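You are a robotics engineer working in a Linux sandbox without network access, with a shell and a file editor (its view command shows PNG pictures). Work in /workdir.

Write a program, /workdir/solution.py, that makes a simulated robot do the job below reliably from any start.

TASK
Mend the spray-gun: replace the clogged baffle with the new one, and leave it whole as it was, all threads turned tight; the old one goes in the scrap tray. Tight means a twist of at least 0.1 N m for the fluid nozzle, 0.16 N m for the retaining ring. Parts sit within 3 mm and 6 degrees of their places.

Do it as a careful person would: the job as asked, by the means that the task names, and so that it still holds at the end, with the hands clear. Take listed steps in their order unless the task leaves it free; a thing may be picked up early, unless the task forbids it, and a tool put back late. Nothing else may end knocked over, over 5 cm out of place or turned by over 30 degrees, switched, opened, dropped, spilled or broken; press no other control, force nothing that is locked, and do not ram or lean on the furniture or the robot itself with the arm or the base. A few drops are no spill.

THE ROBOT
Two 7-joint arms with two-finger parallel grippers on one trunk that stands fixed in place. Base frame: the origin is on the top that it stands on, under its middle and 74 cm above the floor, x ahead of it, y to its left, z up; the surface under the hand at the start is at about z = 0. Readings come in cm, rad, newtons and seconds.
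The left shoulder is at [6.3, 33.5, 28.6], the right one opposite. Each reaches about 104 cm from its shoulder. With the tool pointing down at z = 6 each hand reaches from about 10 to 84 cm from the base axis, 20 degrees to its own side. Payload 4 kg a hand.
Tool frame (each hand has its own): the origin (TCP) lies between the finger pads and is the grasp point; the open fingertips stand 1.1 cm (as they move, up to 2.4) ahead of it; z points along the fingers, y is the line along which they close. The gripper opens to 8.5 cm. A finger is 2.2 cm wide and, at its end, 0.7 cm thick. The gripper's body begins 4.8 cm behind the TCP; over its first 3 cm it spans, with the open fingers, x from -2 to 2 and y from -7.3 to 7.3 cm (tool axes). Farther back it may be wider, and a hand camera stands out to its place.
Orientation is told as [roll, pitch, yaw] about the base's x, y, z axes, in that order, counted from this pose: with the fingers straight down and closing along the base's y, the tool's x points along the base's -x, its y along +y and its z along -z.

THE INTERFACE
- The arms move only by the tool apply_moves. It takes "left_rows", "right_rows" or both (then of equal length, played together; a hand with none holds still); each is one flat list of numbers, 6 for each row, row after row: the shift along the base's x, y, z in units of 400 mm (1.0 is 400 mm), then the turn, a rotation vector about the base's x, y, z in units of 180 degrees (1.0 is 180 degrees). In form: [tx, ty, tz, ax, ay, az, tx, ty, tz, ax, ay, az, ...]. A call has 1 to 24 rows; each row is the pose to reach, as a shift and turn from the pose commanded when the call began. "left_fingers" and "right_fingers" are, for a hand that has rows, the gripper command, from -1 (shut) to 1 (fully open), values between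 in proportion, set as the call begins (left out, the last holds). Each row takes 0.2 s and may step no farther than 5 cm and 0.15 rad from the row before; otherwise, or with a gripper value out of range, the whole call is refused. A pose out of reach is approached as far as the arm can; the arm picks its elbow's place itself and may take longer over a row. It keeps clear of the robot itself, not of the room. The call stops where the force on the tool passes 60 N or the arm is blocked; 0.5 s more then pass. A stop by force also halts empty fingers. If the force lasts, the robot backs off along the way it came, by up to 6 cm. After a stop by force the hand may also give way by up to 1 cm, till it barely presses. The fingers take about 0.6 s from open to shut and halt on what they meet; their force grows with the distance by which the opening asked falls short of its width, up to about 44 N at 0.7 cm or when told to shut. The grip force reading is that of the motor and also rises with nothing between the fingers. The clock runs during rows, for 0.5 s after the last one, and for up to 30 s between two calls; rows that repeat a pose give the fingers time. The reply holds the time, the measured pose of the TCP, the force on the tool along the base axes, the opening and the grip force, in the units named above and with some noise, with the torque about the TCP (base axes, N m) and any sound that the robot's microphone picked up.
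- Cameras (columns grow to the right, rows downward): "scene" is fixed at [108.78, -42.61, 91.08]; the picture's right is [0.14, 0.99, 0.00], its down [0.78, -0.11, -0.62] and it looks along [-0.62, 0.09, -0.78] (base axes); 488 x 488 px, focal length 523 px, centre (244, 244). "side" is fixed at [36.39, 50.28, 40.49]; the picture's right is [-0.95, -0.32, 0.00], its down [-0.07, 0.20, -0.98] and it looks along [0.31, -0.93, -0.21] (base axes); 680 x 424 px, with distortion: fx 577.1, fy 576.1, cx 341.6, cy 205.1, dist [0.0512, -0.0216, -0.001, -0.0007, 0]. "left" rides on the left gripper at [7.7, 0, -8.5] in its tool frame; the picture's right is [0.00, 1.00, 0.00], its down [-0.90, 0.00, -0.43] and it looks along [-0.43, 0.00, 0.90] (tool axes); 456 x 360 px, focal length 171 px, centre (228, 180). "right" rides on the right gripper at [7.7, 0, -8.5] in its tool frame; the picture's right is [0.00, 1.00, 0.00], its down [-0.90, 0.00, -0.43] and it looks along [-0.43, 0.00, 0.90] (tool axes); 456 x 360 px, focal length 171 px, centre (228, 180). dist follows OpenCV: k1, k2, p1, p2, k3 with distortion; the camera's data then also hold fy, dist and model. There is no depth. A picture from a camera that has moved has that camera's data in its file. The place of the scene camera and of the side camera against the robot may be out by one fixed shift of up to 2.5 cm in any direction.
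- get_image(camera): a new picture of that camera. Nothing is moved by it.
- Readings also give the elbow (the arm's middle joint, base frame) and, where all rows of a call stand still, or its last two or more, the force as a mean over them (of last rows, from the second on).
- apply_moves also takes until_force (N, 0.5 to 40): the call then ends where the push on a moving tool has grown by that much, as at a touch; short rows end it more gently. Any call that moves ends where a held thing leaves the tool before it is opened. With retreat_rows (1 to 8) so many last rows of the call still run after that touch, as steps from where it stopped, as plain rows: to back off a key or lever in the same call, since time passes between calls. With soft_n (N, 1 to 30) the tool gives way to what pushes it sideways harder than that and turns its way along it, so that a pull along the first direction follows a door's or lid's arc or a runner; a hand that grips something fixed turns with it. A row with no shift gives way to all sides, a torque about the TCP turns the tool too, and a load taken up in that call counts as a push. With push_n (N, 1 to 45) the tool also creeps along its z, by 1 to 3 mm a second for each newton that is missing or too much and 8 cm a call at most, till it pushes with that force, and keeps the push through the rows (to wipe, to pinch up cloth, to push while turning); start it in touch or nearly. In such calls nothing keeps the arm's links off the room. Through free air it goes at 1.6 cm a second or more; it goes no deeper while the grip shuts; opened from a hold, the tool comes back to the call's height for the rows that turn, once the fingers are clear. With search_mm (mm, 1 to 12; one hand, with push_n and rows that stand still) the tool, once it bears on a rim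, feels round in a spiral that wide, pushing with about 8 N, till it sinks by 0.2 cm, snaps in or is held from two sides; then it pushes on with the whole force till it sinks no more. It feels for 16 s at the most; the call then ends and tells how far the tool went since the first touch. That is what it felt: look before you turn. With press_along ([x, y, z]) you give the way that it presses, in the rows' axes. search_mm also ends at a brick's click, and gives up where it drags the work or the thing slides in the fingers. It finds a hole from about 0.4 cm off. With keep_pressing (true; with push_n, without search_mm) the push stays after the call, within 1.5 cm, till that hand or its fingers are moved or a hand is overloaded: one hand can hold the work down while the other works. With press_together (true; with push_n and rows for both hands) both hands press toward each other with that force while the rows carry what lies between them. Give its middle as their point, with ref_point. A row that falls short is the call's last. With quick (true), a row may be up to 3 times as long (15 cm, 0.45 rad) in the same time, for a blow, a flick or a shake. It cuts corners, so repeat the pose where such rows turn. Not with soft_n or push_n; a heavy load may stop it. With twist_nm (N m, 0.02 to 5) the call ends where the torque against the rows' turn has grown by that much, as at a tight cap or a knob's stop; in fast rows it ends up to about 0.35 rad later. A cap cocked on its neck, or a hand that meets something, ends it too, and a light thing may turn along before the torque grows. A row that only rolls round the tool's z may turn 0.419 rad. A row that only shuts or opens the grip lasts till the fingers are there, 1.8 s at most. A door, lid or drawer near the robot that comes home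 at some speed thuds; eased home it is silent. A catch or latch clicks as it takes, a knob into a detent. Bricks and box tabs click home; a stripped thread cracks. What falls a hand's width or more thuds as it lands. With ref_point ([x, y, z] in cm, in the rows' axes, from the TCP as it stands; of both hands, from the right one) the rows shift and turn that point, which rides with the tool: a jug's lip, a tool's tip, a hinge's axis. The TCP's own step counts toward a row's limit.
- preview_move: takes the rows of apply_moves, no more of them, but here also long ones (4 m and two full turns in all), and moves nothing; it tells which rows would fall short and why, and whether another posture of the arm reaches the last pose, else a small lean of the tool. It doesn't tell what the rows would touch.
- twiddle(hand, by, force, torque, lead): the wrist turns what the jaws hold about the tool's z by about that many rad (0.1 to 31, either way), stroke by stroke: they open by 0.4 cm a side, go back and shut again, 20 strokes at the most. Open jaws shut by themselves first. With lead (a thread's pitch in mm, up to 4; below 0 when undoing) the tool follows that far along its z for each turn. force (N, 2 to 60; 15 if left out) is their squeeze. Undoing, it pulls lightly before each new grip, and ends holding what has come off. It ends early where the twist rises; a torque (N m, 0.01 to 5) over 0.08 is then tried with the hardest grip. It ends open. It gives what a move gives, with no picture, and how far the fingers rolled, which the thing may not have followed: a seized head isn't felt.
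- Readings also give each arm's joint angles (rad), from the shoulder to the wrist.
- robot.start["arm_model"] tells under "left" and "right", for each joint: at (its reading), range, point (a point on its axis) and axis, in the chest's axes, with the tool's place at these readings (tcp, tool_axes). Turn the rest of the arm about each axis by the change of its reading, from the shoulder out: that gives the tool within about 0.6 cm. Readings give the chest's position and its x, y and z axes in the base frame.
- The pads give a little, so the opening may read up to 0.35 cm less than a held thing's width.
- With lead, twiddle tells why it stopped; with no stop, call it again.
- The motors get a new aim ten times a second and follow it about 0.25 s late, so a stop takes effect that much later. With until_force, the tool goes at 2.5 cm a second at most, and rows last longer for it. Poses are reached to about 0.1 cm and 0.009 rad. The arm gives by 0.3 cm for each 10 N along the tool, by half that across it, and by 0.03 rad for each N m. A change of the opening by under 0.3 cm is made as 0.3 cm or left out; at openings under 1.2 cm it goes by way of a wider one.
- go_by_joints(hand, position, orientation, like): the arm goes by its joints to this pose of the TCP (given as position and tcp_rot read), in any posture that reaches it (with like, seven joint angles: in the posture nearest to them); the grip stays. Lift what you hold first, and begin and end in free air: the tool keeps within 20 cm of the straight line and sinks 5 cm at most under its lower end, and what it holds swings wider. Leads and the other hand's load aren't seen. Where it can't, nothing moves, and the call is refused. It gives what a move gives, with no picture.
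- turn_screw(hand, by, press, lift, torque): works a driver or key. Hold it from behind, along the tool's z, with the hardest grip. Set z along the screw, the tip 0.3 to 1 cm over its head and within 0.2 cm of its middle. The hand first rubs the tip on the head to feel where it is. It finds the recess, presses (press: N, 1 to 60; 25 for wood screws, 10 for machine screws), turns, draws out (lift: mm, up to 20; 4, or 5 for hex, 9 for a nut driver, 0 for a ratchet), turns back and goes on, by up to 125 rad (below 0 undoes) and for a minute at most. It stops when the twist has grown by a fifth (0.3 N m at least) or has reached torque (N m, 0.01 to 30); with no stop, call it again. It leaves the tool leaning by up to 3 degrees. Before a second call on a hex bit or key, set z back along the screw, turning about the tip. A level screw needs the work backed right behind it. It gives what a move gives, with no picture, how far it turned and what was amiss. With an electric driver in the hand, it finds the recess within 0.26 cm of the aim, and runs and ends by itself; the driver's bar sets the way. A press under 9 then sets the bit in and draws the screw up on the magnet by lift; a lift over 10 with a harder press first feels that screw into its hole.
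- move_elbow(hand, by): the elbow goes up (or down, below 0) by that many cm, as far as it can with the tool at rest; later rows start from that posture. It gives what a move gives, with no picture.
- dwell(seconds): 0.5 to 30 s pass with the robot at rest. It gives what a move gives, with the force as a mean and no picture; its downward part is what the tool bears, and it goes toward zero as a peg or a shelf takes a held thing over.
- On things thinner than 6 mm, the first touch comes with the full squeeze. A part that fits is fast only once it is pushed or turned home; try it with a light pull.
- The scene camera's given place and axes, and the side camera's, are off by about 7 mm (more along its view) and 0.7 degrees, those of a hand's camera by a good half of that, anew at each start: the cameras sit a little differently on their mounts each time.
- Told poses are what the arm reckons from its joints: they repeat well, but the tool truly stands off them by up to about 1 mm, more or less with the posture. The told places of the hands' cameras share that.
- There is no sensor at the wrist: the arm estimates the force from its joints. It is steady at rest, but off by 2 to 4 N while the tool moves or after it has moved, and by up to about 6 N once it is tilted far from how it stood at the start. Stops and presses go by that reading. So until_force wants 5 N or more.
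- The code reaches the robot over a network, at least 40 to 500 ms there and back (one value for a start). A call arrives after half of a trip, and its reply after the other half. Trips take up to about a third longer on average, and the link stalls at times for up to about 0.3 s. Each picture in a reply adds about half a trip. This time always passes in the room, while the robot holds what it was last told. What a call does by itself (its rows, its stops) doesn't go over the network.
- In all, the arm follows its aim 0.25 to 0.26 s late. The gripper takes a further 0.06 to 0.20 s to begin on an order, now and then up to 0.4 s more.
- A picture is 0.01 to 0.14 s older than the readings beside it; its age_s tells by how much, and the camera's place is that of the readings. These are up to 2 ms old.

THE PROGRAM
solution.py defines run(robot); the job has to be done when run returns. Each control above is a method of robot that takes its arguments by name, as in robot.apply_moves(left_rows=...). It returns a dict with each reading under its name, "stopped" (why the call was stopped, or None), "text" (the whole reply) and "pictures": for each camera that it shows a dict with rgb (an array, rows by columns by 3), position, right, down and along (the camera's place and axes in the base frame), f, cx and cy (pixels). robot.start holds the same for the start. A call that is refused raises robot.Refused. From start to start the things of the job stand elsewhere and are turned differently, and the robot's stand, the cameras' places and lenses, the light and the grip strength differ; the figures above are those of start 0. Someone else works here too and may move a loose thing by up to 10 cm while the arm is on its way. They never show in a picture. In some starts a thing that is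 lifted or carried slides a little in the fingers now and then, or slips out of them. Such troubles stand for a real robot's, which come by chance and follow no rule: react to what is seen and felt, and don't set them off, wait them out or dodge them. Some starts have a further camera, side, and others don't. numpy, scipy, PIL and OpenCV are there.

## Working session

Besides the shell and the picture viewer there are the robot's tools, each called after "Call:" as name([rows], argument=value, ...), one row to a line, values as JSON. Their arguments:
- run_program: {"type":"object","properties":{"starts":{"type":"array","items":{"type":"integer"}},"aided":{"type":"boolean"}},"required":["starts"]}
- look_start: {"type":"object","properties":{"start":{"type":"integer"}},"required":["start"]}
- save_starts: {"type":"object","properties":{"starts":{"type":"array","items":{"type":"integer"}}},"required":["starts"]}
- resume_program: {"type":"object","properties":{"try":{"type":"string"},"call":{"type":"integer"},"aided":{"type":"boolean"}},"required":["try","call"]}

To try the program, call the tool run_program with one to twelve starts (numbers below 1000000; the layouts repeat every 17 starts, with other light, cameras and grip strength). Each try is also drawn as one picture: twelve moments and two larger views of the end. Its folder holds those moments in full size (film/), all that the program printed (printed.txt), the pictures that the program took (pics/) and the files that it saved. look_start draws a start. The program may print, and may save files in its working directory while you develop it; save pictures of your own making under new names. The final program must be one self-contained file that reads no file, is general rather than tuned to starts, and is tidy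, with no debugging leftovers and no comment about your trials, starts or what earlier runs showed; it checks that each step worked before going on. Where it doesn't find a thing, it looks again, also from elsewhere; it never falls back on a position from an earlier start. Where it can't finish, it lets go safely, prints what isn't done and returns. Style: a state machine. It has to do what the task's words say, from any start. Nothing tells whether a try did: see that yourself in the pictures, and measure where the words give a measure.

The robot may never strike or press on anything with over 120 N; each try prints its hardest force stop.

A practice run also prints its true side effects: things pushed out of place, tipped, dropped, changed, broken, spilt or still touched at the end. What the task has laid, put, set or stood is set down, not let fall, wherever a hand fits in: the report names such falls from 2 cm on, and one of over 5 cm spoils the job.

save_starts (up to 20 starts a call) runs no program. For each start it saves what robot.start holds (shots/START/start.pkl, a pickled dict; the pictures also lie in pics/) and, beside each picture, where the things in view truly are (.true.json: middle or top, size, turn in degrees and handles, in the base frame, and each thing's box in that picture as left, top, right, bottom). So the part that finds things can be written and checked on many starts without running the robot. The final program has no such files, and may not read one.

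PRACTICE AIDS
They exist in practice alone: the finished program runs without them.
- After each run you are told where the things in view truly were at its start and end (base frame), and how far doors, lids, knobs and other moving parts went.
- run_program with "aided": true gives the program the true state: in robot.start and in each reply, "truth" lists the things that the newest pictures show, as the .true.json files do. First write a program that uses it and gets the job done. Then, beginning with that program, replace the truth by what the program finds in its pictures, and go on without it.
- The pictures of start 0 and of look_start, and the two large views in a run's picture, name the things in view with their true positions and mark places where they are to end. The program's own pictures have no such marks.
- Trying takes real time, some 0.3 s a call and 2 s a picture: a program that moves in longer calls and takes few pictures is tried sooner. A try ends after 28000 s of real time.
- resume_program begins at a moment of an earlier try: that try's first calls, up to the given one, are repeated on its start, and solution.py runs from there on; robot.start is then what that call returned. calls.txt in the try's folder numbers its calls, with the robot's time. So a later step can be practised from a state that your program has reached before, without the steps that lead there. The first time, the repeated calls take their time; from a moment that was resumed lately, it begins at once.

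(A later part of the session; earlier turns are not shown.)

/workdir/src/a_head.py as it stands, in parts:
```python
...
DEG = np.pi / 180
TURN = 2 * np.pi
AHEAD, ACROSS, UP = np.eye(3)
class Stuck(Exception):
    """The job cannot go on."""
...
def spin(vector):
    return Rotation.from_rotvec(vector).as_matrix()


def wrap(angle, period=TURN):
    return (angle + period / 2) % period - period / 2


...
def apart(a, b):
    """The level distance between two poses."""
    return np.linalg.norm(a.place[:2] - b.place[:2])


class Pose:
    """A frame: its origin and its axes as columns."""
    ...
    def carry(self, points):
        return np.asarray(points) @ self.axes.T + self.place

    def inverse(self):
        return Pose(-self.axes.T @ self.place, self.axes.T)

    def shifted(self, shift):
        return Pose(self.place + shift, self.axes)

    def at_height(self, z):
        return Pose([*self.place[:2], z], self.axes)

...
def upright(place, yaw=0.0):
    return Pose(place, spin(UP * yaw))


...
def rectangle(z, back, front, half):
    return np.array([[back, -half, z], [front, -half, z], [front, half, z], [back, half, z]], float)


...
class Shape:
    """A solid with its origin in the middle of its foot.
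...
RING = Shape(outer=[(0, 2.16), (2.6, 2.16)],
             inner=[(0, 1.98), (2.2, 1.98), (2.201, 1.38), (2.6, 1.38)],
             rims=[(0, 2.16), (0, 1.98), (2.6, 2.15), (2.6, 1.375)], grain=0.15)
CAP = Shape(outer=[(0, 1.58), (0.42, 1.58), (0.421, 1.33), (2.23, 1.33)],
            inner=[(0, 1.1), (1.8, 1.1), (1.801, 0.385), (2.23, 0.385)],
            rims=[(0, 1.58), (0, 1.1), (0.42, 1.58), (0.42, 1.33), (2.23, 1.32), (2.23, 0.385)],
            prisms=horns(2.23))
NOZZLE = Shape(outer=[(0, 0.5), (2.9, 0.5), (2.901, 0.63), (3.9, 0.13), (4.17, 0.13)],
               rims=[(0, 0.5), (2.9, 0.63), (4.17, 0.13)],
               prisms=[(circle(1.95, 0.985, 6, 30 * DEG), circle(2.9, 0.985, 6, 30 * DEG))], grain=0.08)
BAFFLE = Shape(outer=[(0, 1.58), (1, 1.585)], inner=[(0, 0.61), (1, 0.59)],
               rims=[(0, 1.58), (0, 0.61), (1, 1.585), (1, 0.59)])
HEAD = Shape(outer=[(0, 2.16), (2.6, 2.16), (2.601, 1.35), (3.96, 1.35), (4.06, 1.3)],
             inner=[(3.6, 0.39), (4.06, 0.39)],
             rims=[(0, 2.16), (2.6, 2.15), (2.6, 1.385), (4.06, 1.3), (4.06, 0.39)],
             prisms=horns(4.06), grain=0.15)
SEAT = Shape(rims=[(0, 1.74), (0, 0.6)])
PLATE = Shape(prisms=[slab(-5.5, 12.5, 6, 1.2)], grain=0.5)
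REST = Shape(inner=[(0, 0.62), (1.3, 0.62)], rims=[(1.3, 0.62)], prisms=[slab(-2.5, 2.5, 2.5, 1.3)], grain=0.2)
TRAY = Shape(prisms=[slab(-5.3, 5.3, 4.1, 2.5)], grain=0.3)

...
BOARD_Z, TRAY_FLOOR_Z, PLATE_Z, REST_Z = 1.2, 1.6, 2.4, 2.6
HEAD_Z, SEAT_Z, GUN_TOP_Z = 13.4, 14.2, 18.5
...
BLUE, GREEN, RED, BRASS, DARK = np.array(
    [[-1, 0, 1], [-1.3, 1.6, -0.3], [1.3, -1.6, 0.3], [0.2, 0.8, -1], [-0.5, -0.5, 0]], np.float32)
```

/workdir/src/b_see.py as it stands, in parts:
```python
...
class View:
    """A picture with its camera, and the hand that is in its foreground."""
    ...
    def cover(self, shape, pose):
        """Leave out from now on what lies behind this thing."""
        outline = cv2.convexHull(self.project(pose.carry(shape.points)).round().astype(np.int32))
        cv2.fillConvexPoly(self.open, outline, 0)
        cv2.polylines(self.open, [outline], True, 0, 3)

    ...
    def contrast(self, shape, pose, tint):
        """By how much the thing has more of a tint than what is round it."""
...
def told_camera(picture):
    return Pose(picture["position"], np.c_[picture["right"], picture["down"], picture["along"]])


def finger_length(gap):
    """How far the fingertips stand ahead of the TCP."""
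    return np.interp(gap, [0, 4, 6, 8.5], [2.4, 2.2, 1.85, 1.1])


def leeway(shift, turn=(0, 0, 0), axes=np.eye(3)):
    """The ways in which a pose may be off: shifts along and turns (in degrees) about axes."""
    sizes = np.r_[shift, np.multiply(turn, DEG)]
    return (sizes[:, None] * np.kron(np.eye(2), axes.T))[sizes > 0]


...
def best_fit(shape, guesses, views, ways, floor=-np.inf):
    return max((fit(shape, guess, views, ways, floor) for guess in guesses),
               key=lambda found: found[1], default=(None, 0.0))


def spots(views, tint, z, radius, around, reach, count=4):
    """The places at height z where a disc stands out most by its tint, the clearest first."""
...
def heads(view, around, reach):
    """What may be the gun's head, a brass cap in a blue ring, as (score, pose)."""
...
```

```bash
cd /workdir && cat > src/c_arm.py <<'E'
class Eye:
    """The working hand's camera, and how it truly sits on the hand."""

    def __init__(self, robot, arm):
        self.robot, self.arm = robot, arm
        self.told_mount = arm.pose.inverse() @ told_camera(robot.start["pictures"][arm.side])
        self.mount = self.told_mount
        self.told_shift = np.zeros(3)

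    def look(self):
        side = self.arm.side
        view = View(self.robot.get_image(camera=side)["pictures"][side], self.arm.pose, self.arm.gap)
        self.register(view)
        return view

    def register(self, view):
        view.hand = view.told.shifted(-self.told_shift) @ self.told_mount.inverse()
        view.camera = view.hand @ self.mount

    def calibrate(self, views, hands, marks, z):
        """Find the mount from one point at height z, seen from several sides and distances.

        hands are the arm's readings and marks where each view put the point.
        Returns the point and the typical misfit in pixels.
        """
        sightings = [view.camera.inverse().carry(mark) for view, mark in zip(views, marks)]
        terms = np.vstack([np.c_[hand.axes, np.eye(3)[:, :2]] for hand in hands])
        offsets = np.hstack([view.told.place - hand.place for view, hand in zip(views, hands)])
        told = np.linalg.lstsq(terms, offsets, rcond=None)[0]
        turns = Rotation.from_matrix([hand.axes.T @ view.told.axes for view, hand in zip(views, hands)])
        self.told_mount, self.told_shift = Pose(told[:3], turns.mean().as_matrix()), np.r_[told[3:], 0]

        def misfit(unknown):
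            self.mount = self.told_mount @ Pose(unknown[:3], spin(unknown[3:6]))
            rows = [unknown[:3] / 0.25, unknown[3:6] / 0.004]
            for view, seen in zip(views, sightings):
                self.register(view)
                expected = view.camera.inverse().carry([*unknown[6:], z])
                across = (expected[:2] / expected[2] - seen[:2] / seen[2]) * view.focal
                rows.append(np.r_[across / 0.4, (expected[2] - seen[2]) / (0.0005 * seen[2] ** 2)])
            return np.hstack(rows)

        solution = least_squares(misfit, np.r_[np.zeros(6), marks[-1][:2]], loss="soft_l1").x
        across = misfit(solution)[6:].reshape(-1, 3)[:, :2] * 0.4
        return np.r_[solution[6:], z], np.median(np.linalg.norm(across, axis=1))


# -------------------------------------------------------------------- moving

class Arm:
    """One arm. A hand's pose has the base's axes when the fingers point down and close along y."""

    SWING = 150 * DEG

    def __init__(self, robot, side):
        self.robot, self.side = robot, side
        self.shoulder = np.add(robot.start["chest position"], robot.start["arm_model"][side]["point"][1])
        self.held_width = 0.0
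        self.read(robot.start)
        self.aim = self.pose

    def read(self, reply):
        angles = reply[f"{self.side}_tcp_rot"]
        self.pose = Pose(reply[f"{self.side}_position"], Rotation.from_euler("xyz", angles).as_matrix())
        self.gap = reply[f"{self.side}_finger_gap"]
        self.twist = reply[f"{self.side}_moment"][2]

    def middle_yaw(self, pose):
        """The yaw at which the wrist is in the middle of its range."""
        x, y, _ = pose.place - self.shoulder
        return np.pi + np.arctan2(y, x)

    def swing(self, pose):
        return wrap(pose.yaw - self.middle_yaw(pose))

    def play(self, rows, gap=None, **options):
        """Run rows of shift and turn; True if nothing stopped them."""
        if gap is not None:
            options[f"{self.side}_fingers"] = float(np.clip(gap / 4.25 - 1, -1, 1))
        options[f"{self.side}_rows"] = (np.array(rows) / ([40] * 3 + [np.pi] * 3)).ravel().tolist()
        reply = self.robot.apply_moves(**options)
        self.read(reply)
        if reply["stopped"] or "out of reach" in reply["text"]:
            self.aim = self.pose
        else:
            self.aim = Pose(self.aim.place + rows[-1][:3], spin(rows[-1][3:]) @ self.aim.axes)
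        if self.gap < self.held_width - 0.9:
            self.held_width = 0.0
            raise Slipped
        return not reply["stopped"]

    def go(self, goal, gap=None, step=3.0, **options):
        """Go straight to goal, turning the way that the wrist's range allows."""
        def coordinates(pose):
            lean = Rotation.from_matrix(spin(-UP * pose.yaw) @ pose.axes).as_rotvec()
            return np.r_[pose.place, lean, self.middle_yaw(pose) + self.swing(pose)]

        start, end = coordinates(self.aim), coordinates(goal)
        way = end - start
        count = int(max(np.linalg.norm(way[:3]) / step, np.linalg.norm(way[3:]) / 0.125)) + 1
        for leg in np.array_split(np.linspace(start, end, count + 1)[1:], -(-count // 24)):
            turns = spin(UP * leg[:, 6:]) @ spin(leg[:, 3:6]) @ self.aim.axes.T
            if not self.play(np.c_[leg[:, :3] - self.aim.place, Rotation.from_matrix(turns).as_rotvec()],
                             gap, **options):
                return False
        # Rows count from the commanded pose, which no reading tells: keep its reckoning from drifting.
        lag = Rotation.from_matrix(self.pose.axes @ self.aim.axes.T).as_rotvec()
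        self.aim = Pose(0.7 * self.aim.place + 0.3 * self.pose.place, spin(0.3 * lag) @ self.aim.axes)
        return True

    def move(self, goal, gap=None):
        """Go through free air."""
        if not (self.go(goal, gap) or self.go(goal, gap, step=1.0, until_force=15)):
            raise Stuck("the arm is blocked")

    def touch(self, goal):
        """Go gently towards goal until something is met."""
        self.go(goal, step=0.25, until_force=6)

    def roll(self, angle, rise=0.0, **options):
        count = int(abs(angle) / 0.4) + 1
        return self.play(np.linspace(np.zeros(6), [0, 0, rise, 0, 0, angle], count + 1)[1:], **options)

    def open(self, gap):
        self.held_width = 0.0
        self.play(np.zeros((1, 6)), gap)

    def close(self, width):
        """Shut the fingers; True if they hold something of this width."""
        self.play(np.zeros((1, 6)), 0.0)
        if self.gap > width + 0.15:
            self.play(np.zeros((3, 6)))
        self.held_width = width if abs(self.gap - width) < 0.35 else 0.0
        return self.held_width > 0


def hand_outline(gap):
    """Points that fill the fingers, knuckles, wrist, camera and brackets of a hand."""
    inner = gap / 2
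    boxes = [(-4, 4, -4, 4, 9, 24), (3.5, 5.8, -2, 2, 8.8, 13.2),
             (-9.8, -4, -1.5, 1.5, 7.8, 12), (-9, -3, -4.6, 4.6, 13.5, 16.5)]
    for side in (-1, 1):
        boxes += [(-1.1, 1.1, side * inner, side * (inner + 1.3), -finger_length(gap), 2.5),
                  (-2, 2, side * inner, side * (inner + 2.6), 2.5, 6), (-2, 2, 0, side * 7, 6, 10)]
    return np.vstack([list(product(*(np.linspace(a, b, int(abs(b - a) / 1.5) + 2)
                                     for a, b in np.reshape(box, (3, 2))))) for box in boxes])


def clearance(points, obstacles):
    """The least distance of points from boxes, each a frame and its bounds; below 0 inside."""
    distances = []
    for frame, bounds in obstacles:
        local = frame.inverse().carry(points)
        beyond = np.maximum(bounds[::2] - local, local - bounds[1::2])
        distances.append((np.linalg.norm(np.maximum(beyond, 0), axis=1) + np.minimum(beyond.max(1), 0)).min())
    return min(distances)


E
cat > src/d_job.py <<'E'
# ------------------------------------------------------------------- the job

TRAVEL_Z, LOOKOUT_Z = 23.5, 32.0

# The room that the gun takes up: head, body, knob, clamp and plate, about the foot of its axis.
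GUN_BOXES = [(-2.2, 2.2, -2.2, 2.2, 0, 17.3), (-5.5, 13.8, -1.5, 1.5, 0, 10.5), (-1, 1, -3.2, 0, 0, 8.5),
             (4.5, 10.5, -3, 5.5, 0, 6.5), (-5.5, 12.5, -6, 6, -2, 1.2)]

# Where a part that meets a rim is tried next, along and across the finger pads.
PECKS = 0.14 * np.array([(0, 0, 0), (1, 0, 0), (-1, 0, 0), (0, 1, 0), (0, -1, 0),
                         (2, 0, 0), (-2, 0, 0), (3, 0, 0), (-3, 0, 0)])


@dataclass(eq=False)
class Thing:
    name: str
    shape: Shape
    radius: float = 0.0     # of the spot by which it is first noticed
    tint: object = None
    period: float = 0.0     # the turn after which it looks the same; 0 if it is round
    pose: Pose = None       # where it was last seen


@dataclass(eq=False)
class Part(Thing):
    width: float = 0.0      # between the fingers
    reach: float = 0.0      # the TCP's height over its foot when gripped
    seat: float = 0.0       # its foot's height on the gun
    entry: float = 0.0      # the height of what it has to pass on its way there
    pitch: float = 0.0
    turns: int = 0
    twist: float = 0.0      # the torque to tighten to, with room for the error of its reading
    mounted: bool = True
    threaded: bool = False


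class State(Enum):
    FIND_GUN = auto()
    SURVEY = auto()
    NEXT_PART = auto()
    SEARCH = auto()
    GRIP = auto()
    UNSCREW = auto()
    LIFT = auto()
    PARK = auto()
    REST = auto()
    SCRAP = auto()
    MOUNT = auto()
    TIGHTEN = auto()
    INSPECT = auto()
    DONE = auto()


class Job:
    MOST_VISITS = 8

    def __init__(self, robot):
        self.robot = robot
        self.ring = Part("retaining ring", RING, 2.2, BLUE, width=4.36, reach=2.6, seat=HEAD_Z,
                         entry=GUN_TOP_Z, pitch=0.125, turns=3, twist=0.45, threaded=True)
        self.cap = Part("air cap", CAP, 1.5, None, np.pi, width=2.67, reach=3.1, seat=15.2, entry=17.5)
        self.nozzle = Part("fluid nozzle", NOZZLE, 1.0, None, 60 * DEG, width=1.67, reach=4.5, seat=13.3,
                           entry=15.2, pitch=0.1, turns=4, twist=0.33, threaded=True)
        self.old = Part("clogged baffle", BAFFLE, 1.6, None, width=3.15, reach=2.55, seat=SEAT_Z, entry=SEAT_Z)
        self.new = Part("new baffle", BAFFLE, 1.6, GREEN, width=3.15, reach=2.55, seat=SEAT_Z, entry=SEAT_Z,
                        mounted=False)
        self.parts = [self.ring, self.cap, self.nozzle, self.old, self.new]
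        self.tray = Thing("scrap tray", TRAY, 4.5, RED, np.pi)
        self.stand = Thing("nozzle rest", REST, 0.62, None, 90 * DEG)
        self.seat = Thing("gun's seat", SEAT)
        self.beneath = {self.new: self.seat, self.nozzle: self.new, self.cap: self.new, self.ring: self.cap}
        self.plan = [(self.ring, State.PARK), (self.cap, State.PARK), (self.nozzle, State.REST),
                     (self.old, State.SCRAP), (self.new, State.MOUNT), (self.nozzle, State.MOUNT),
                     (self.cap, State.MOUNT), (self.ring, State.MOUNT)]
        self.arm = self.eye = self.gun = self.board = self.cap_yaw = None
        self.part = self.errand = self.hold = None
        self.visits = Counter()

    def run(self):
        state = State.FIND_GUN
        try:
            while state is not State.DONE:
                self.visits[state] += 1
                if self.visits[state] > self.MOST_VISITS:
                    raise Stuck(f"the step {state.name} keeps failing")
                try:
                    state = getattr(self, state.name.lower())()
                except Slipped:
                    state = State.SEARCH
            print("Done: the new baffle is in, both threads are tight and the old baffle is in the tray.")
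        except (Stuck, self.robot.Refused) as trouble:
            self.give_up(trouble)

    # States

    def find_gun(self):
        """Find the gun's head from afar, choose the arm and move the other one aside."""
        pictures = self.robot.start["pictures"]
        found = [head for name in ("scene", "left", "right") for head in heads(View(pictures[name]), (55, 0), 75)]
        score, self.gun = max(found, key=lambda head: head[0], default=(0.0, None))
        if score < 0.6:
            raise Stuck("the gun is not to be seen")
        side, other, away = ("right", "left", 1) if self.gun.place[1] < 0 else ("left", "right", -1)
        idle = Arm(self.robot, other)
        idle.move(Pose([36, 24 * away, max(idle.pose.z, LOOKOUT_Z)], idle.pose.axes))
        self.arm = Arm(self.robot, side)
        self.eye = Eye(self.robot, self.arm)
        return State.SURVEY

    def survey(self):
        """Circle over the gun: calibrate the camera on its head and find the other things."""
        views, hands, poses = [], [], []
        head, slack = self.gun, 2.0
        for z, swing in ((LOOKOUT_Z, -135), (LOOKOUT_Z, 45), (22, 135), (22, 45), (22, -45), (22, -135), (18, -135)):
            self.arm.move(upright(head.place, self.arm.middle_yaw(head) + swing * DEG).at_height(z), gap=8.5)
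            views.append(self.eye.look())
            if poses:
                head, score = fit(HEAD, head.at_height(HEAD_Z), views[-1:], leeway((0.5, 0.5, 0.3), (0, 0, 4)))
            else:
                score, head = max(heads(views[-1], head.place, 25), key=lambda head: head[0], default=(0.0, None))
            if score < 0.6:
                self.arm.move(self.arm.pose.at_height(LOOKOUT_Z))
                return State.FIND_GUN
            hands.append(self.arm.pose)
            poses.append(head)
        mark, misfit = self.eye.calibrate(views, hands, [pose.carry(3 * UP) for pose in poses], HEAD_Z + 3)
        if misfit > 1.5:
            self.arm.move(self.arm.pose.at_height(LOOKOUT_Z))
            return State.SURVEY

        guesses = [upright(mark, yaw).at_height(BOARD_Z) for yaw in np.arange(8) * 45 * DEG]
        self.gun, _ = best_fit(PLATE, guesses, views, leeway((0, 0, 0), (0, 0, 20)))
        self.cap_yaw = np.median([wrap(pose.yaw - poses[-1].yaw) for pose in poses]) + poses[-1].yaw - self.gun.yaw
        guesses = [self.gun @ Pose([x, y, 0]) for x in (-3, 3) for y in (-3, 3)]
        self.board, _ = best_fit(BOARD, guesses, views, leeway((2.5, 2.5, 0), axes=self.gun.axes))
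        for part in self.parts:
            if part.mounted:
                part.pose = upright(mark, self.gun.yaw + self.cap_yaw).at_height(part.seat)
        for thing, tint in ((self.stand, DARK), (self.tray, RED), (self.new, GREEN)):
            if not self.notice(thing, tint, views, mark, 40):
                raise Stuck(f"the {thing.name} is not to be seen")
        return State.NEXT_PART

    def next_part(self):
        self.visits.clear()
        if not self.plan:
            return State.INSPECT
        self.part, self.errand = self.plan.pop(0)
        return State.GRIP

    def search(self):
        part = self.part
        self.arm.open(part.width + 1.5)
        self.arm.move(self.arm.aim.at_height(TRAVEL_Z + 3))
        self.arm.open(8.5)
        view = self.eye.look()
        if part.tint is None or not self.notice(part, part.tint, [view], part.pose.place, 25):
            raise Stuck(f"the {part.name} is not to be seen")
        part.mounted = False
        return State.GRIP

    def grip(self):
        """Close in on the part, looking at it again at each stage, and take it."""
        part = self.part
        opening = part.width + 1.6
        hand = self.grasp(part)
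        self.travel(hand.shifted(4.5 * UP), opening)
        if not self.sight(part, self.eye.look(), 0.5):
            return State.SEARCH
        hand = self.grasp(part, hand.yaw)
        if apart(hand, self.arm.pose) > 0.4:
            self.arm.move(hand.shifted(4.5 * UP))
        if not self.arm.go(hand, step=0.5, until_force=10):
            self.arm.move(self.arm.aim.at_height(hand.z + 4.5))
            return State.GRIP
        if not self.take(part):
            return State.SEARCH
        return State.UNSCREW if part.threaded else State.LIFT

    def unscrew(self):
        part = self.part
        angle = part.turns * TURN + 60 * DEG
        for _ in range(4):
            self.wind(angle)
            if self.comes_off():
                part.threaded = False
                return State.LIFT
            angle = np.pi
        raise Stuck(f"the {part.name} does not come off")

    def lift(self):
        part = self.part
        top = part.entry + part.reach + 0.5 if part.mounted else self.arm.pose.z + 2
        if not self.arm.go(self.arm.aim.at_height(top), step=0.4, until_force=12):
            return State.LIFT
        part.mounted = False
        return self.errand

    def park(self):
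        """Set the part down on a free spot of the board."""
        part = self.part
        spot = self.free_spot()
        hand = self.roomiest(part, [self.hand_over(spot, yaw) for yaw in self.yaws(spot)], self.work_yaw())
        self.travel(hand.shifted(3 * UP))
        self.check_hold()
        return State.NEXT_PART if self.set_down(spot, hand.yaw) else State.SEARCH

    def rest(self):
        """Stand the nozzle in the hole of its block."""
        part, stand = self.part, self.stand
        hand = self.roomiest(part, [self.hand_over(stand.pose, yaw) for yaw in self.yaws(stand.pose)], self.work_yaw())
        self.travel(hand @ Pose([2.5, 0, 3.5]))
        if not self.sight(stand, self.check_hold(), 0.4):
            raise Stuck("the nozzle's rest is not to be seen")
        if not self.insert(stand.pose, hand.yaw, REST_Z):
            return State.REST
        return State.NEXT_PART if self.let_go(BOARD_Z) else State.SEARCH

    def scrap(self):
        """Lay the old baffle in the tray."""
        part, tray = self.part, self.tray
        spot = tray.pose.at_height(TRAY_FLOOR_Z)
        hand = self.roomiest(part, [self.hand_over(spot, yaw) for yaw in self.yaws(spot)], self.work_yaw())
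        for height in (10, 3.5):
            self.travel(hand.shifted(height * UP))
            view = self.check_hold()
            if not self.sight(tray, view, 0.4) or apart(tray.pose, spot) > 0.8:
                self.arm.move(self.arm.aim.at_height(LOOKOUT_Z))
                if not self.notice(tray, RED, [self.check_hold()], spot.place, 30):
                    raise Stuck("the tray is not to be seen")
                return State.SCRAP
        return State.NEXT_PART if self.set_down(spot, hand.yaw) else State.SEARCH

    def mount(self):
        """Put the part on the gun, aiming at what it goes onto."""
        part = self.part
        base = self.beneath[part]
        z = part.seat + part.turns * part.pitch
        if base is self.seat:
            base.pose = self.gun.at_height(SEAT_Z)
        self.travel(self.hand_over(self.gun.at_height(part.entry), self.work_yaw()) @ Pose([2.5, 0, 2.2]))
        view = self.check_hold()
        if part is self.cap:
            view.cover(NOZZLE, self.nozzle.pose)
        before = base.pose
        if not self.sight(base, view, 0.3):
            raise Stuck("the gun is not where it was")
        self.gun = self.gun.shifted(base.pose.place - before.place)
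        goal = Pose((self.gun.place + base.pose.place) / 2 if part is self.nozzle else base.pose.place).at_height(z)
        yaw = self.work_yaw()
        if part is self.cap:
            yaw += wrap(self.gun.yaw + self.cap_yaw - self.hold.yaw - yaw, np.pi)
        if not self.insert(goal, yaw, part.entry):
            return State.MOUNT
        part.mounted, part.threaded = True, part.turns > 0
        if not self.let_go(z):
            return State.SEARCH
        if part.threaded:
            return State.TIGHTEN
        if apart(part.pose, goal) > 0.18 or (part is self.cap and abs(self.cap_error()) > 3 * DEG):
            return State.GRIP
        return State.NEXT_PART

    def tighten(self):
        """Start the thread, run the part down and draw it up in small steps."""
        part = self.part
        if not self.take(part):
            return State.SEARCH
        hand = self.arm.aim
        self.arm.touch(hand.shifted(-0.2 * UP))
        self.wind(-TURN)
        if self.comes_off():
            part.threaded = False
            return State.LIFT
        self.wind(30 * DEG - (part.turns - 1) * TURN, twist_nm=0.5)
        twists = []
        for _ in range(120):
            self.wind(-3.5 * DEG, spare=0 if twists else 80 * DEG)
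            twists.append(self.arm.twist)
            if twists[-1] - np.clip(np.median(twists[:5]), 0, 0.2) > part.twist:
                if not self.let_go(part.seat):
                    raise Stuck(f"the {part.name} is tight but not home")
                return State.NEXT_PART
        raise Stuck(f"the {part.name} does not get tight")

    def inspect(self):
        """See that the head is whole and its horns stand as they did; then clear the hand."""
        self.travel(upright(self.gun.place, self.work_yaw()).at_height(22), 6.0)
        guess = upright(self.gun.place, self.gun.yaw + self.cap_yaw).at_height(HEAD_Z)
        head, score = fit(HEAD, guess, [self.eye.look()], leeway((0.2, 0.2, 0), (0, 0, 15)))
        if score < 0.6:
            raise Stuck("the gun's head does not look whole")
        self.cap.pose = head.at_height(self.cap.seat)
        error = self.cap_error()
        if abs(error) > 3.5 * DEG:
            self.arm.touch(self.grasp(self.cap).shifted(0.4 * UP))
            if self.arm.close(self.cap.width):
                self.arm.roll(-error)
            self.arm.open(6.0)
            return State.INSPECT
        self.arm.move(self.arm.aim.at_height(LOOKOUT_Z), gap=8.5)
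        return State.DONE

    def give_up(self, trouble):
        print(f"Not done: {trouble}.")

    # Looking

    def notice(self, thing, tint, views, around, reach):
        """Find a thing that stands on the board anywhere in the views."""
        yaws = np.arange(0, thing.period or 0.1, 30 * DEG)
        found = [best_fit(thing.shape, [upright(place, yaw).at_height(BOARD_Z) for yaw in yaws], views,
                          leeway((0.25 * thing.radius,) * 2 + (0,), (0, 0, 12 * bool(thing.period))))
                 for place in spots(views, tint, BOARD_Z + 1.2, thing.radius, around, reach)]
        pose, score = max(found, key=lambda find: find[1], default=(None, 0.0))
        if score > 0.6:
            thing.pose = pose
        return score > 0.6

    def sight(self, thing, view, slack):
        """Look for a thing close to where it should be; True if it is there."""
        turn = min(thing.period / DEG / 3, 20)
        floor = {self.nozzle: max(REST_Z, thing.pose.z + 1.5)}.get(thing, -np.inf)
        pose, score = fit(thing.shape, thing.pose, [view], leeway((slack, slack, 0), (0, 0, turn)), floor)
        there = score > 0.45 and (thing.tint is None or view.contrast(thing.shape, pose, thing.tint) > 0.1)
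        if there:
            thing.pose = pose
        return there

    def check_hold(self):
        """See how the part sits in the fingers now. Returns the view, without the part."""
        part, view = self.part, self.eye.look()
        slide, tip = (0.1, 1.5) if part is self.nozzle else (0.2, 4)
        ways = leeway((0.25, 0.05, slide), (0, tip, 6 if part is self.cap else 0), view.hand.axes)
        pose, score = fit(part.shape, view.hand @ self.hold, [view], ways)
        self.hold = view.hand.inverse() @ pose
        view.cover(part.shape, pose)
        return view

    def cap_error(self):
        return wrap(self.cap.pose.yaw - self.gun.yaw - self.cap_yaw, np.pi)

    # Choosing poses

    def work_yaw(self):
        """The hand's yaw at the gun: the fingers close along the gun, with the wrist near its middle."""
        middle = self.arm.middle_yaw(self.gun)
        return middle + wrap(self.gun.yaw + 90 * DEG - middle, np.pi)

    def yaws(self, pose, first=None, step=15 * DEG):
        yaws = (self.work_yaw() if first is None else first) + np.arange(0, TURN - 0.01, step)
        return yaws[np.abs(wrap(yaws - self.arm.middle_yaw(pose))) <= Arm.SWING]

    def obstacles(self, part):
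        """What the hand must keep off while it handles part."""
        behind = np.sign(self.board.inverse().carry(self.gun.place)[1])
        boxes = [(self.gun, box) for box in GUN_BOXES]
        boxes.append((self.board, (-60, 60, *sorted([18 * behind, 60 * behind]), -5, 26)))
        boxes.append((self.stand.pose, (-2.5, 2.5, -2.5, 2.5, -2, 1.4)))
        for side in (-1, 1):
            boxes += [(self.tray.pose, (side * 5.3 - 0.2, side * 5.3 + 0.2, -4.3, 4.3, 0, 2.5)),
                      (self.tray.pose, (-5.5, 5.5, side * 4.1 - 0.2, side * 4.1 + 0.2, 0, 2.5))]
        for other in self.parts:
            if other is not part and not other.mounted:
                r = other.radius
                boxes.append((other.pose, (-r, r, -r, r, 0, 2 * other.shape.middle[2])))
        return boxes

    def roomiest(self, part, hands, liked_yaw):
        """Of the hand poses with room enough around them, the one nearest to a yaw."""
        outline, obstacles = hand_outline(part.width + 1.6), self.obstacles(part)

        def merit(hand):
            points = hand.carry(outline)
            room = sum(min(clearance(points, [obstacle]), 2.0) for obstacle in obstacles)
            return room - 0.3 * abs(wrap(hand.yaw - liked_yaw))

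        return max(hands, key=merit)

    def grasp(self, part, liked_yaw=None):
        if liked_yaw is None:
            liked_yaw = self.arm.middle_yaw(part.pose) - Arm.SWING if part.threaded else self.work_yaw()
        if part.period:
            yaws = self.yaws(part.pose, part.pose.yaw + 90 * DEG, min(part.period, 90 * DEG))
        else:
            yaws = np.r_[liked_yaw, self.yaws(part.pose)]
        hands = [upright(part.pose.place + part.reach * UP, yaw) for yaw in yaws]
        if part.mounted:
            return min(hands, key=lambda hand: abs(wrap(hand.yaw - liked_yaw)))
        return self.roomiest(part, hands, liked_yaw)

    def hand_over(self, goal, yaw):
        """The hand's pose that stands the held part upright with its foot at goal."""
        axis = self.hold.axes[:, 2]
        lean = -np.arctan2(axis[0], axis[2])
        axes = spin(UP * yaw) @ spin(ACROSS * lean * (abs(lean) > 2.5 * DEG))
        return Pose(goal.place - axes @ self.hold.place, axes)

    def free_spot(self):
        """A place on the board with room all round, near the gun."""
        obstacles = self.obstacles(self.part) + [(self.tray.pose, (-5.5, 5.5, -4.3, 4.3, 0, 2.5))]

        def merit(local):
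            place = self.board.carry(local)
            room = min(clearance(place[None], obstacles), 36 - abs(local[0]), 16 - abs(local[1]), 7.0)
            return room - 0.02 * np.linalg.norm(place - self.stand.pose.place) - 0.04 * np.linalg.norm(place - self.gun.place)

        return self.board @ Pose(max(product(range(-30, 31), range(-12, 13), [0]), key=merit))

    # Handling

    def travel(self, hand, gap=None):
        """Go to a pose, over the top of the gun unless it is close by."""
        here = self.arm.aim
        if apart(here, hand) > 3.5 or abs(wrap(here.yaw - hand.yaw)) > 20 * DEG:
            if here.z < TRAVEL_Z - 1.6:
                self.arm.move(here.at_height(TRAVEL_Z))
            if hand.z < TRAVEL_Z - 1.6:
                self.arm.move(hand.at_height(TRAVEL_Z), gap)
        self.arm.move(hand, gap)

    def take(self, part):
        """With the open fingers round the part: centre on it and shut them."""
        if not self.sight(part, self.eye.look(), 0.25):
            return False
        hand = self.grasp(part, self.arm.aim.yaw)
        if np.linalg.norm(hand.place - self.arm.pose.place) > 0.12 or abs(wrap(hand.yaw - self.arm.pose.yaw)) > 3 * DEG:
            self.arm.move(hand)
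        if not self.arm.close(part.width):
            return False
        self.hold = self.arm.pose.inverse() @ part.pose
        self.hold.place[1] = 0.0
        return True

    def wind(self, angle, spare=0.0, **options):
        """Turn the gripped part along its thread, with a new grip whenever the wrist runs out.

        spare is how much of the wrist's range must be left at the end.
        """
        arm, part, sense, left = self.arm, self.part, np.sign(angle), abs(angle)
        while left > 1e-3:
            room = Arm.SWING - sense * arm.swing(arm.aim)
            if room < min(left + spare, 100 * DEG):
                sixths = min(np.ceil((left + spare - room) / (60 * DEG)), (2 * Arm.SWING - room + 5 * DEG) // (60 * DEG))
                arm.open(part.width + 1.4)
                if not (arm.roll(-sense * sixths * 60 * DEG) and arm.close(part.width)):
                    raise Slipped
                continue
            stroke = min(left, room)
            if not arm.roll(sense * stroke, sense * stroke / TURN * part.pitch, **options):
                return
            left -= stroke

    def comes_off(self):
        """Pull lightly on the gripped part; if it holds, go back."""
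        start, z = self.arm.aim, self.arm.pose.z
        self.arm.go(start.at_height(z + 1.0), step=0.1, until_force=9)
        if self.arm.pose.z > z + 0.6:
            return True
        self.arm.go(start.at_height(z))
        return False

    def insert(self, goal, yaw, entry):
        """Lower the part to goal past the height entry, feeling for the way where it meets a rim."""
        arm, hand = self.arm, self.hand_over(goal, yaw)
        clear = hand.shifted((entry - goal.z + 0.6) * UP)
        height = clear.z
        for peck in PECKS:
            aim = hand @ Pose(peck)
            arm.move(aim.at_height(height))
            arm.touch(aim.shifted(-0.7 * UP))
            if arm.pose.z < hand.z + 0.35:
                return True
            height = arm.pose.z + 0.5
        arm.move(clear)
        return False

    def set_down(self, spot, yaw):
        hand = self.hand_over(spot, yaw)
        self.arm.move(hand.shifted(UP))
        for _ in range(3):
            self.arm.touch(hand.shifted(-0.8 * UP))
            if self.arm.pose.z < hand.z + 0.4:
                break
        return self.let_go(spot.z)

    def let_go(self, z):
        """Open the fingers; True if the part then stands there with its foot at height z."""
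        part = self.part
        pose = self.arm.pose @ self.hold
        part.pose = upright(pose.place, pose.yaw).at_height(z)
        self.arm.open(part.width + 1.6)
        return self.sight(part, self.eye.look(), 0.25)


def run(robot):
    Job(robot).run()
E
python - <<'E'
p='/workdir/src/a_head.py'; s=open(p).read()
s=s.replace("TRAY = Shape(","BOARD = Shape(prisms=[(rectangle(-1.2, -36, 36, 16), rectangle(0, -36, 36, 16))], grain=1.5)\nTRAY = Shape(")
open(p,'w').write(s)
E
cat > dev/wrap.py <<'E'


# ---- development logging (not part of the final program)
import pickle, time, traceback
class Spy:
    def __init__(self, robot):
        self.r=robot; self.start=robot.start; self.Refused=robot.Refused
        self.log=open('log.txt','w'); self.n=0; self.truth={}; self.shots=[]; self.job=None; self.state=''
        self.note(robot.start)
    def p(self,*a): print(*a,file=self.log)
    def note(self,reply):
        j=self.job
        for t in reply.get('truth') or []:
            o=self.truth.get(t['name']); self.truth[t['name']]=t
            if 'centre' not in t: continue
            if j and j.arm and j.arm.held_width and j.part and t['name']==j.part.name:
                if 'right_position' in reply:
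                    h=Pose(reply['right_position'],Rotation.from_euler('xyz',reply['right_tcp_rot']).as_matrix())
                    self.p('      H',t['name'],h.inverse().carry(t['centre']).round(2),'tilt',t['tilt'],'yaw',round(wrap(t['yaw']-h.yaw/DEG,360)),t['yaw'],'at',t['centre'][:2],t['foot_top_z'])
            elif o and (np.abs(np.array(o['centre'])-t['centre']).max()>0.15 or abs(wrap(o['yaw']-t['yaw'],360))>1.5 or abs(o['tilt']-t['tilt'])>1):
                self.p('      MOVED',t['name'],o['centre'],o['yaw'],'->',t['centre'],t['yaw'],'tilt',t['tilt'])
    def apply_moves(self,**k):
        r=self.r.apply_moves(**k); self.n+=1
        side='right' if 'right_rows' in k else 'left'; rows=k[side+'_rows']
        extra=[l[:90] for l in r['text'].split('\n') if not l.startswith(('left_','right_','chest','time_s','truth','right joints','left joints'))]
        who='/'.join(f.name for f in traceback.extract_stack()[-6:-2] if f.name not in('run','go','w'))
        self.p(f"{self.n} [{who}] t={r['time_s']} d={(np.array(rows[-6:-3])*40).round(2)} {rows[-1]*180:.0f} p={r[side+'_position']} e={(np.array(r[side+'_tcp_rot'])/DEG).round(1)} F={r[side+'_contact_force']} Mz={r[side+'_moment'][2]} gap={r[side+'_finger_gap']} q7={r[side+'_joint angles'][6]}",*extra)
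        self.note(r); return r
    def get_image(self,camera):
        r=self.r.get_image(camera=camera); self.n+=1; self.p(self.n,'pic',len(self.shots),camera); self.note(r)
        j=self.job
        self.shots.append(dict(tag=self.state,cam=camera,pic=r['pictures'][camera],truth=dict(self.truth),fits=[],gap=j.arm.gap if j.arm else 0))
        return r
def run(robot):
    global fit
    np.set_printoptions(suppress=True,precision=2,linewidth=200)
    spy=Spy(robot); job=spy.job=Job(spy); t0=time.time(); trail=[]
    names={id(v):k for k,v in globals().items() if isinstance(v,Shape)}
    fit0=fit; last=[None]
    def fit(shape,guess,views,*a,**k):
        pose,score=fit0(shape,guess,views,*a,**k); last[0]=(pose,score)
        if spy.shots and len(views)==1: spy.shots[-1]['fits'].append((names.get(id(shape)),pose.place,pose.axes,score))
        return pose,score
    reg=Eye.register
    def register(self,view):
        reg(self,view)
        if not hasattr(view,'shot'): view.shot=spy.shots[-1]
        view.shot.update(camera=(view.camera.place,view.camera.axes),hand=(view.hand.place,view.hand.axes))
    Eye.register=register
    cal=Eye.calibrate
    def calibrate(self,*a):
        r=cal(self,*a); e=self.told_mount.inverse()@self.mount
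        spy.p('   CAL',r,e.place,Rotation.from_matrix(e.axes).as_rotvec()/DEG,self.told_mount.place,self.told_shift); return r
    Eye.calibrate=calibrate
    def hook(name,after):
        f=getattr(job,name)
        def w(*a,**k):
            r=f(*a,**k); after(r,*a); return r
        setattr(job,name,w)
    def vs(thing):
        t=spy.truth.get(thing.name)
        return f"true {t['centre']} yaw {t['yaw']} tilt {t['tilt']}" if t else ''
    def s_after(r,thing,view,*a):
        pose,score=last[0]
        spy.p('   SIGHT',thing.name,r,f'score {score:.2f}',pose.carry(thing.shape.middle),f'yaw {pose.yaw/DEG:.1f} tilt {pose.tilt/DEG:.0f}','tint',np.array([view.contrast(thing.shape,pose,t) for t in (BLUE,GREEN,RED,BRASS,DARK)]),vs(thing))
    hook('sight',s_after)
    hook('notice',lambda r,thing,*a: spy.p('   NOTICE',thing.name,r,thing.pose and (thing.pose.place,round(thing.pose.yaw/DEG)),vs(thing)))
    hook('check_hold',lambda r: spy.p('   HOLD mid',job.hold.carry(job.part.shape.middle),'lean',job.hold.axes[:2,2]/DEG,f'yaw {job.hold.yaw/DEG:.1f} score {last[0][1]:.2f}'))
    for s in State:
        if s is State.DONE: continue
        def w(f=getattr(job,s.name.lower()),s=s):
            spy.state=f"{s.name} {job.part.name if job.part else ''}"; spy.p('==',spy.state)
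            trail.append('|' if s is State.NEXT_PART else s.name[:3].lower()+('' if s.name in('GRIP','LIFT') else str(spy.n))); return f()
        setattr(job,s.name.lower(),w)
    try:
        if 'prepare' in globals(): prepare(job,spy)
        job.run()
    except Exception: traceback.print_exc(); print(traceback.format_exc()[-1200:])
    finally:
        print(' '.join(trail),f'real {time.time()-t0:.0f}')
        if spy.truth:
            for c in ('right','scene'): spy.get_image(c)
            print({k[:9]:(t['centre'],t['yaw'],t['tilt']) for k,t in spy.truth.items() if k in('fluid nozzle','clogged baffle','new baffle')})
        pickle.dump(spy.shots,open('shots.pkl','wb')); spy.log.close()
E
cat > dev/mk.sh <<'E'
#!/bin/sh
cd /workdir; cat src/a_head.py src/b_see.py src/c_arm.py src/d_job.py "$@" > solution.py; python -c "import solution" && wc -l solution.py; rm -rf __pycache__
E
chmod +x dev/mk.sh; dev/mk.sh dev/wrap.py; df -h /workdir | tail -1; du -sh runs
```

```text
1094 solution.py
/dev/vda        252G  2.0G   80G   3% /
497M	runs
```

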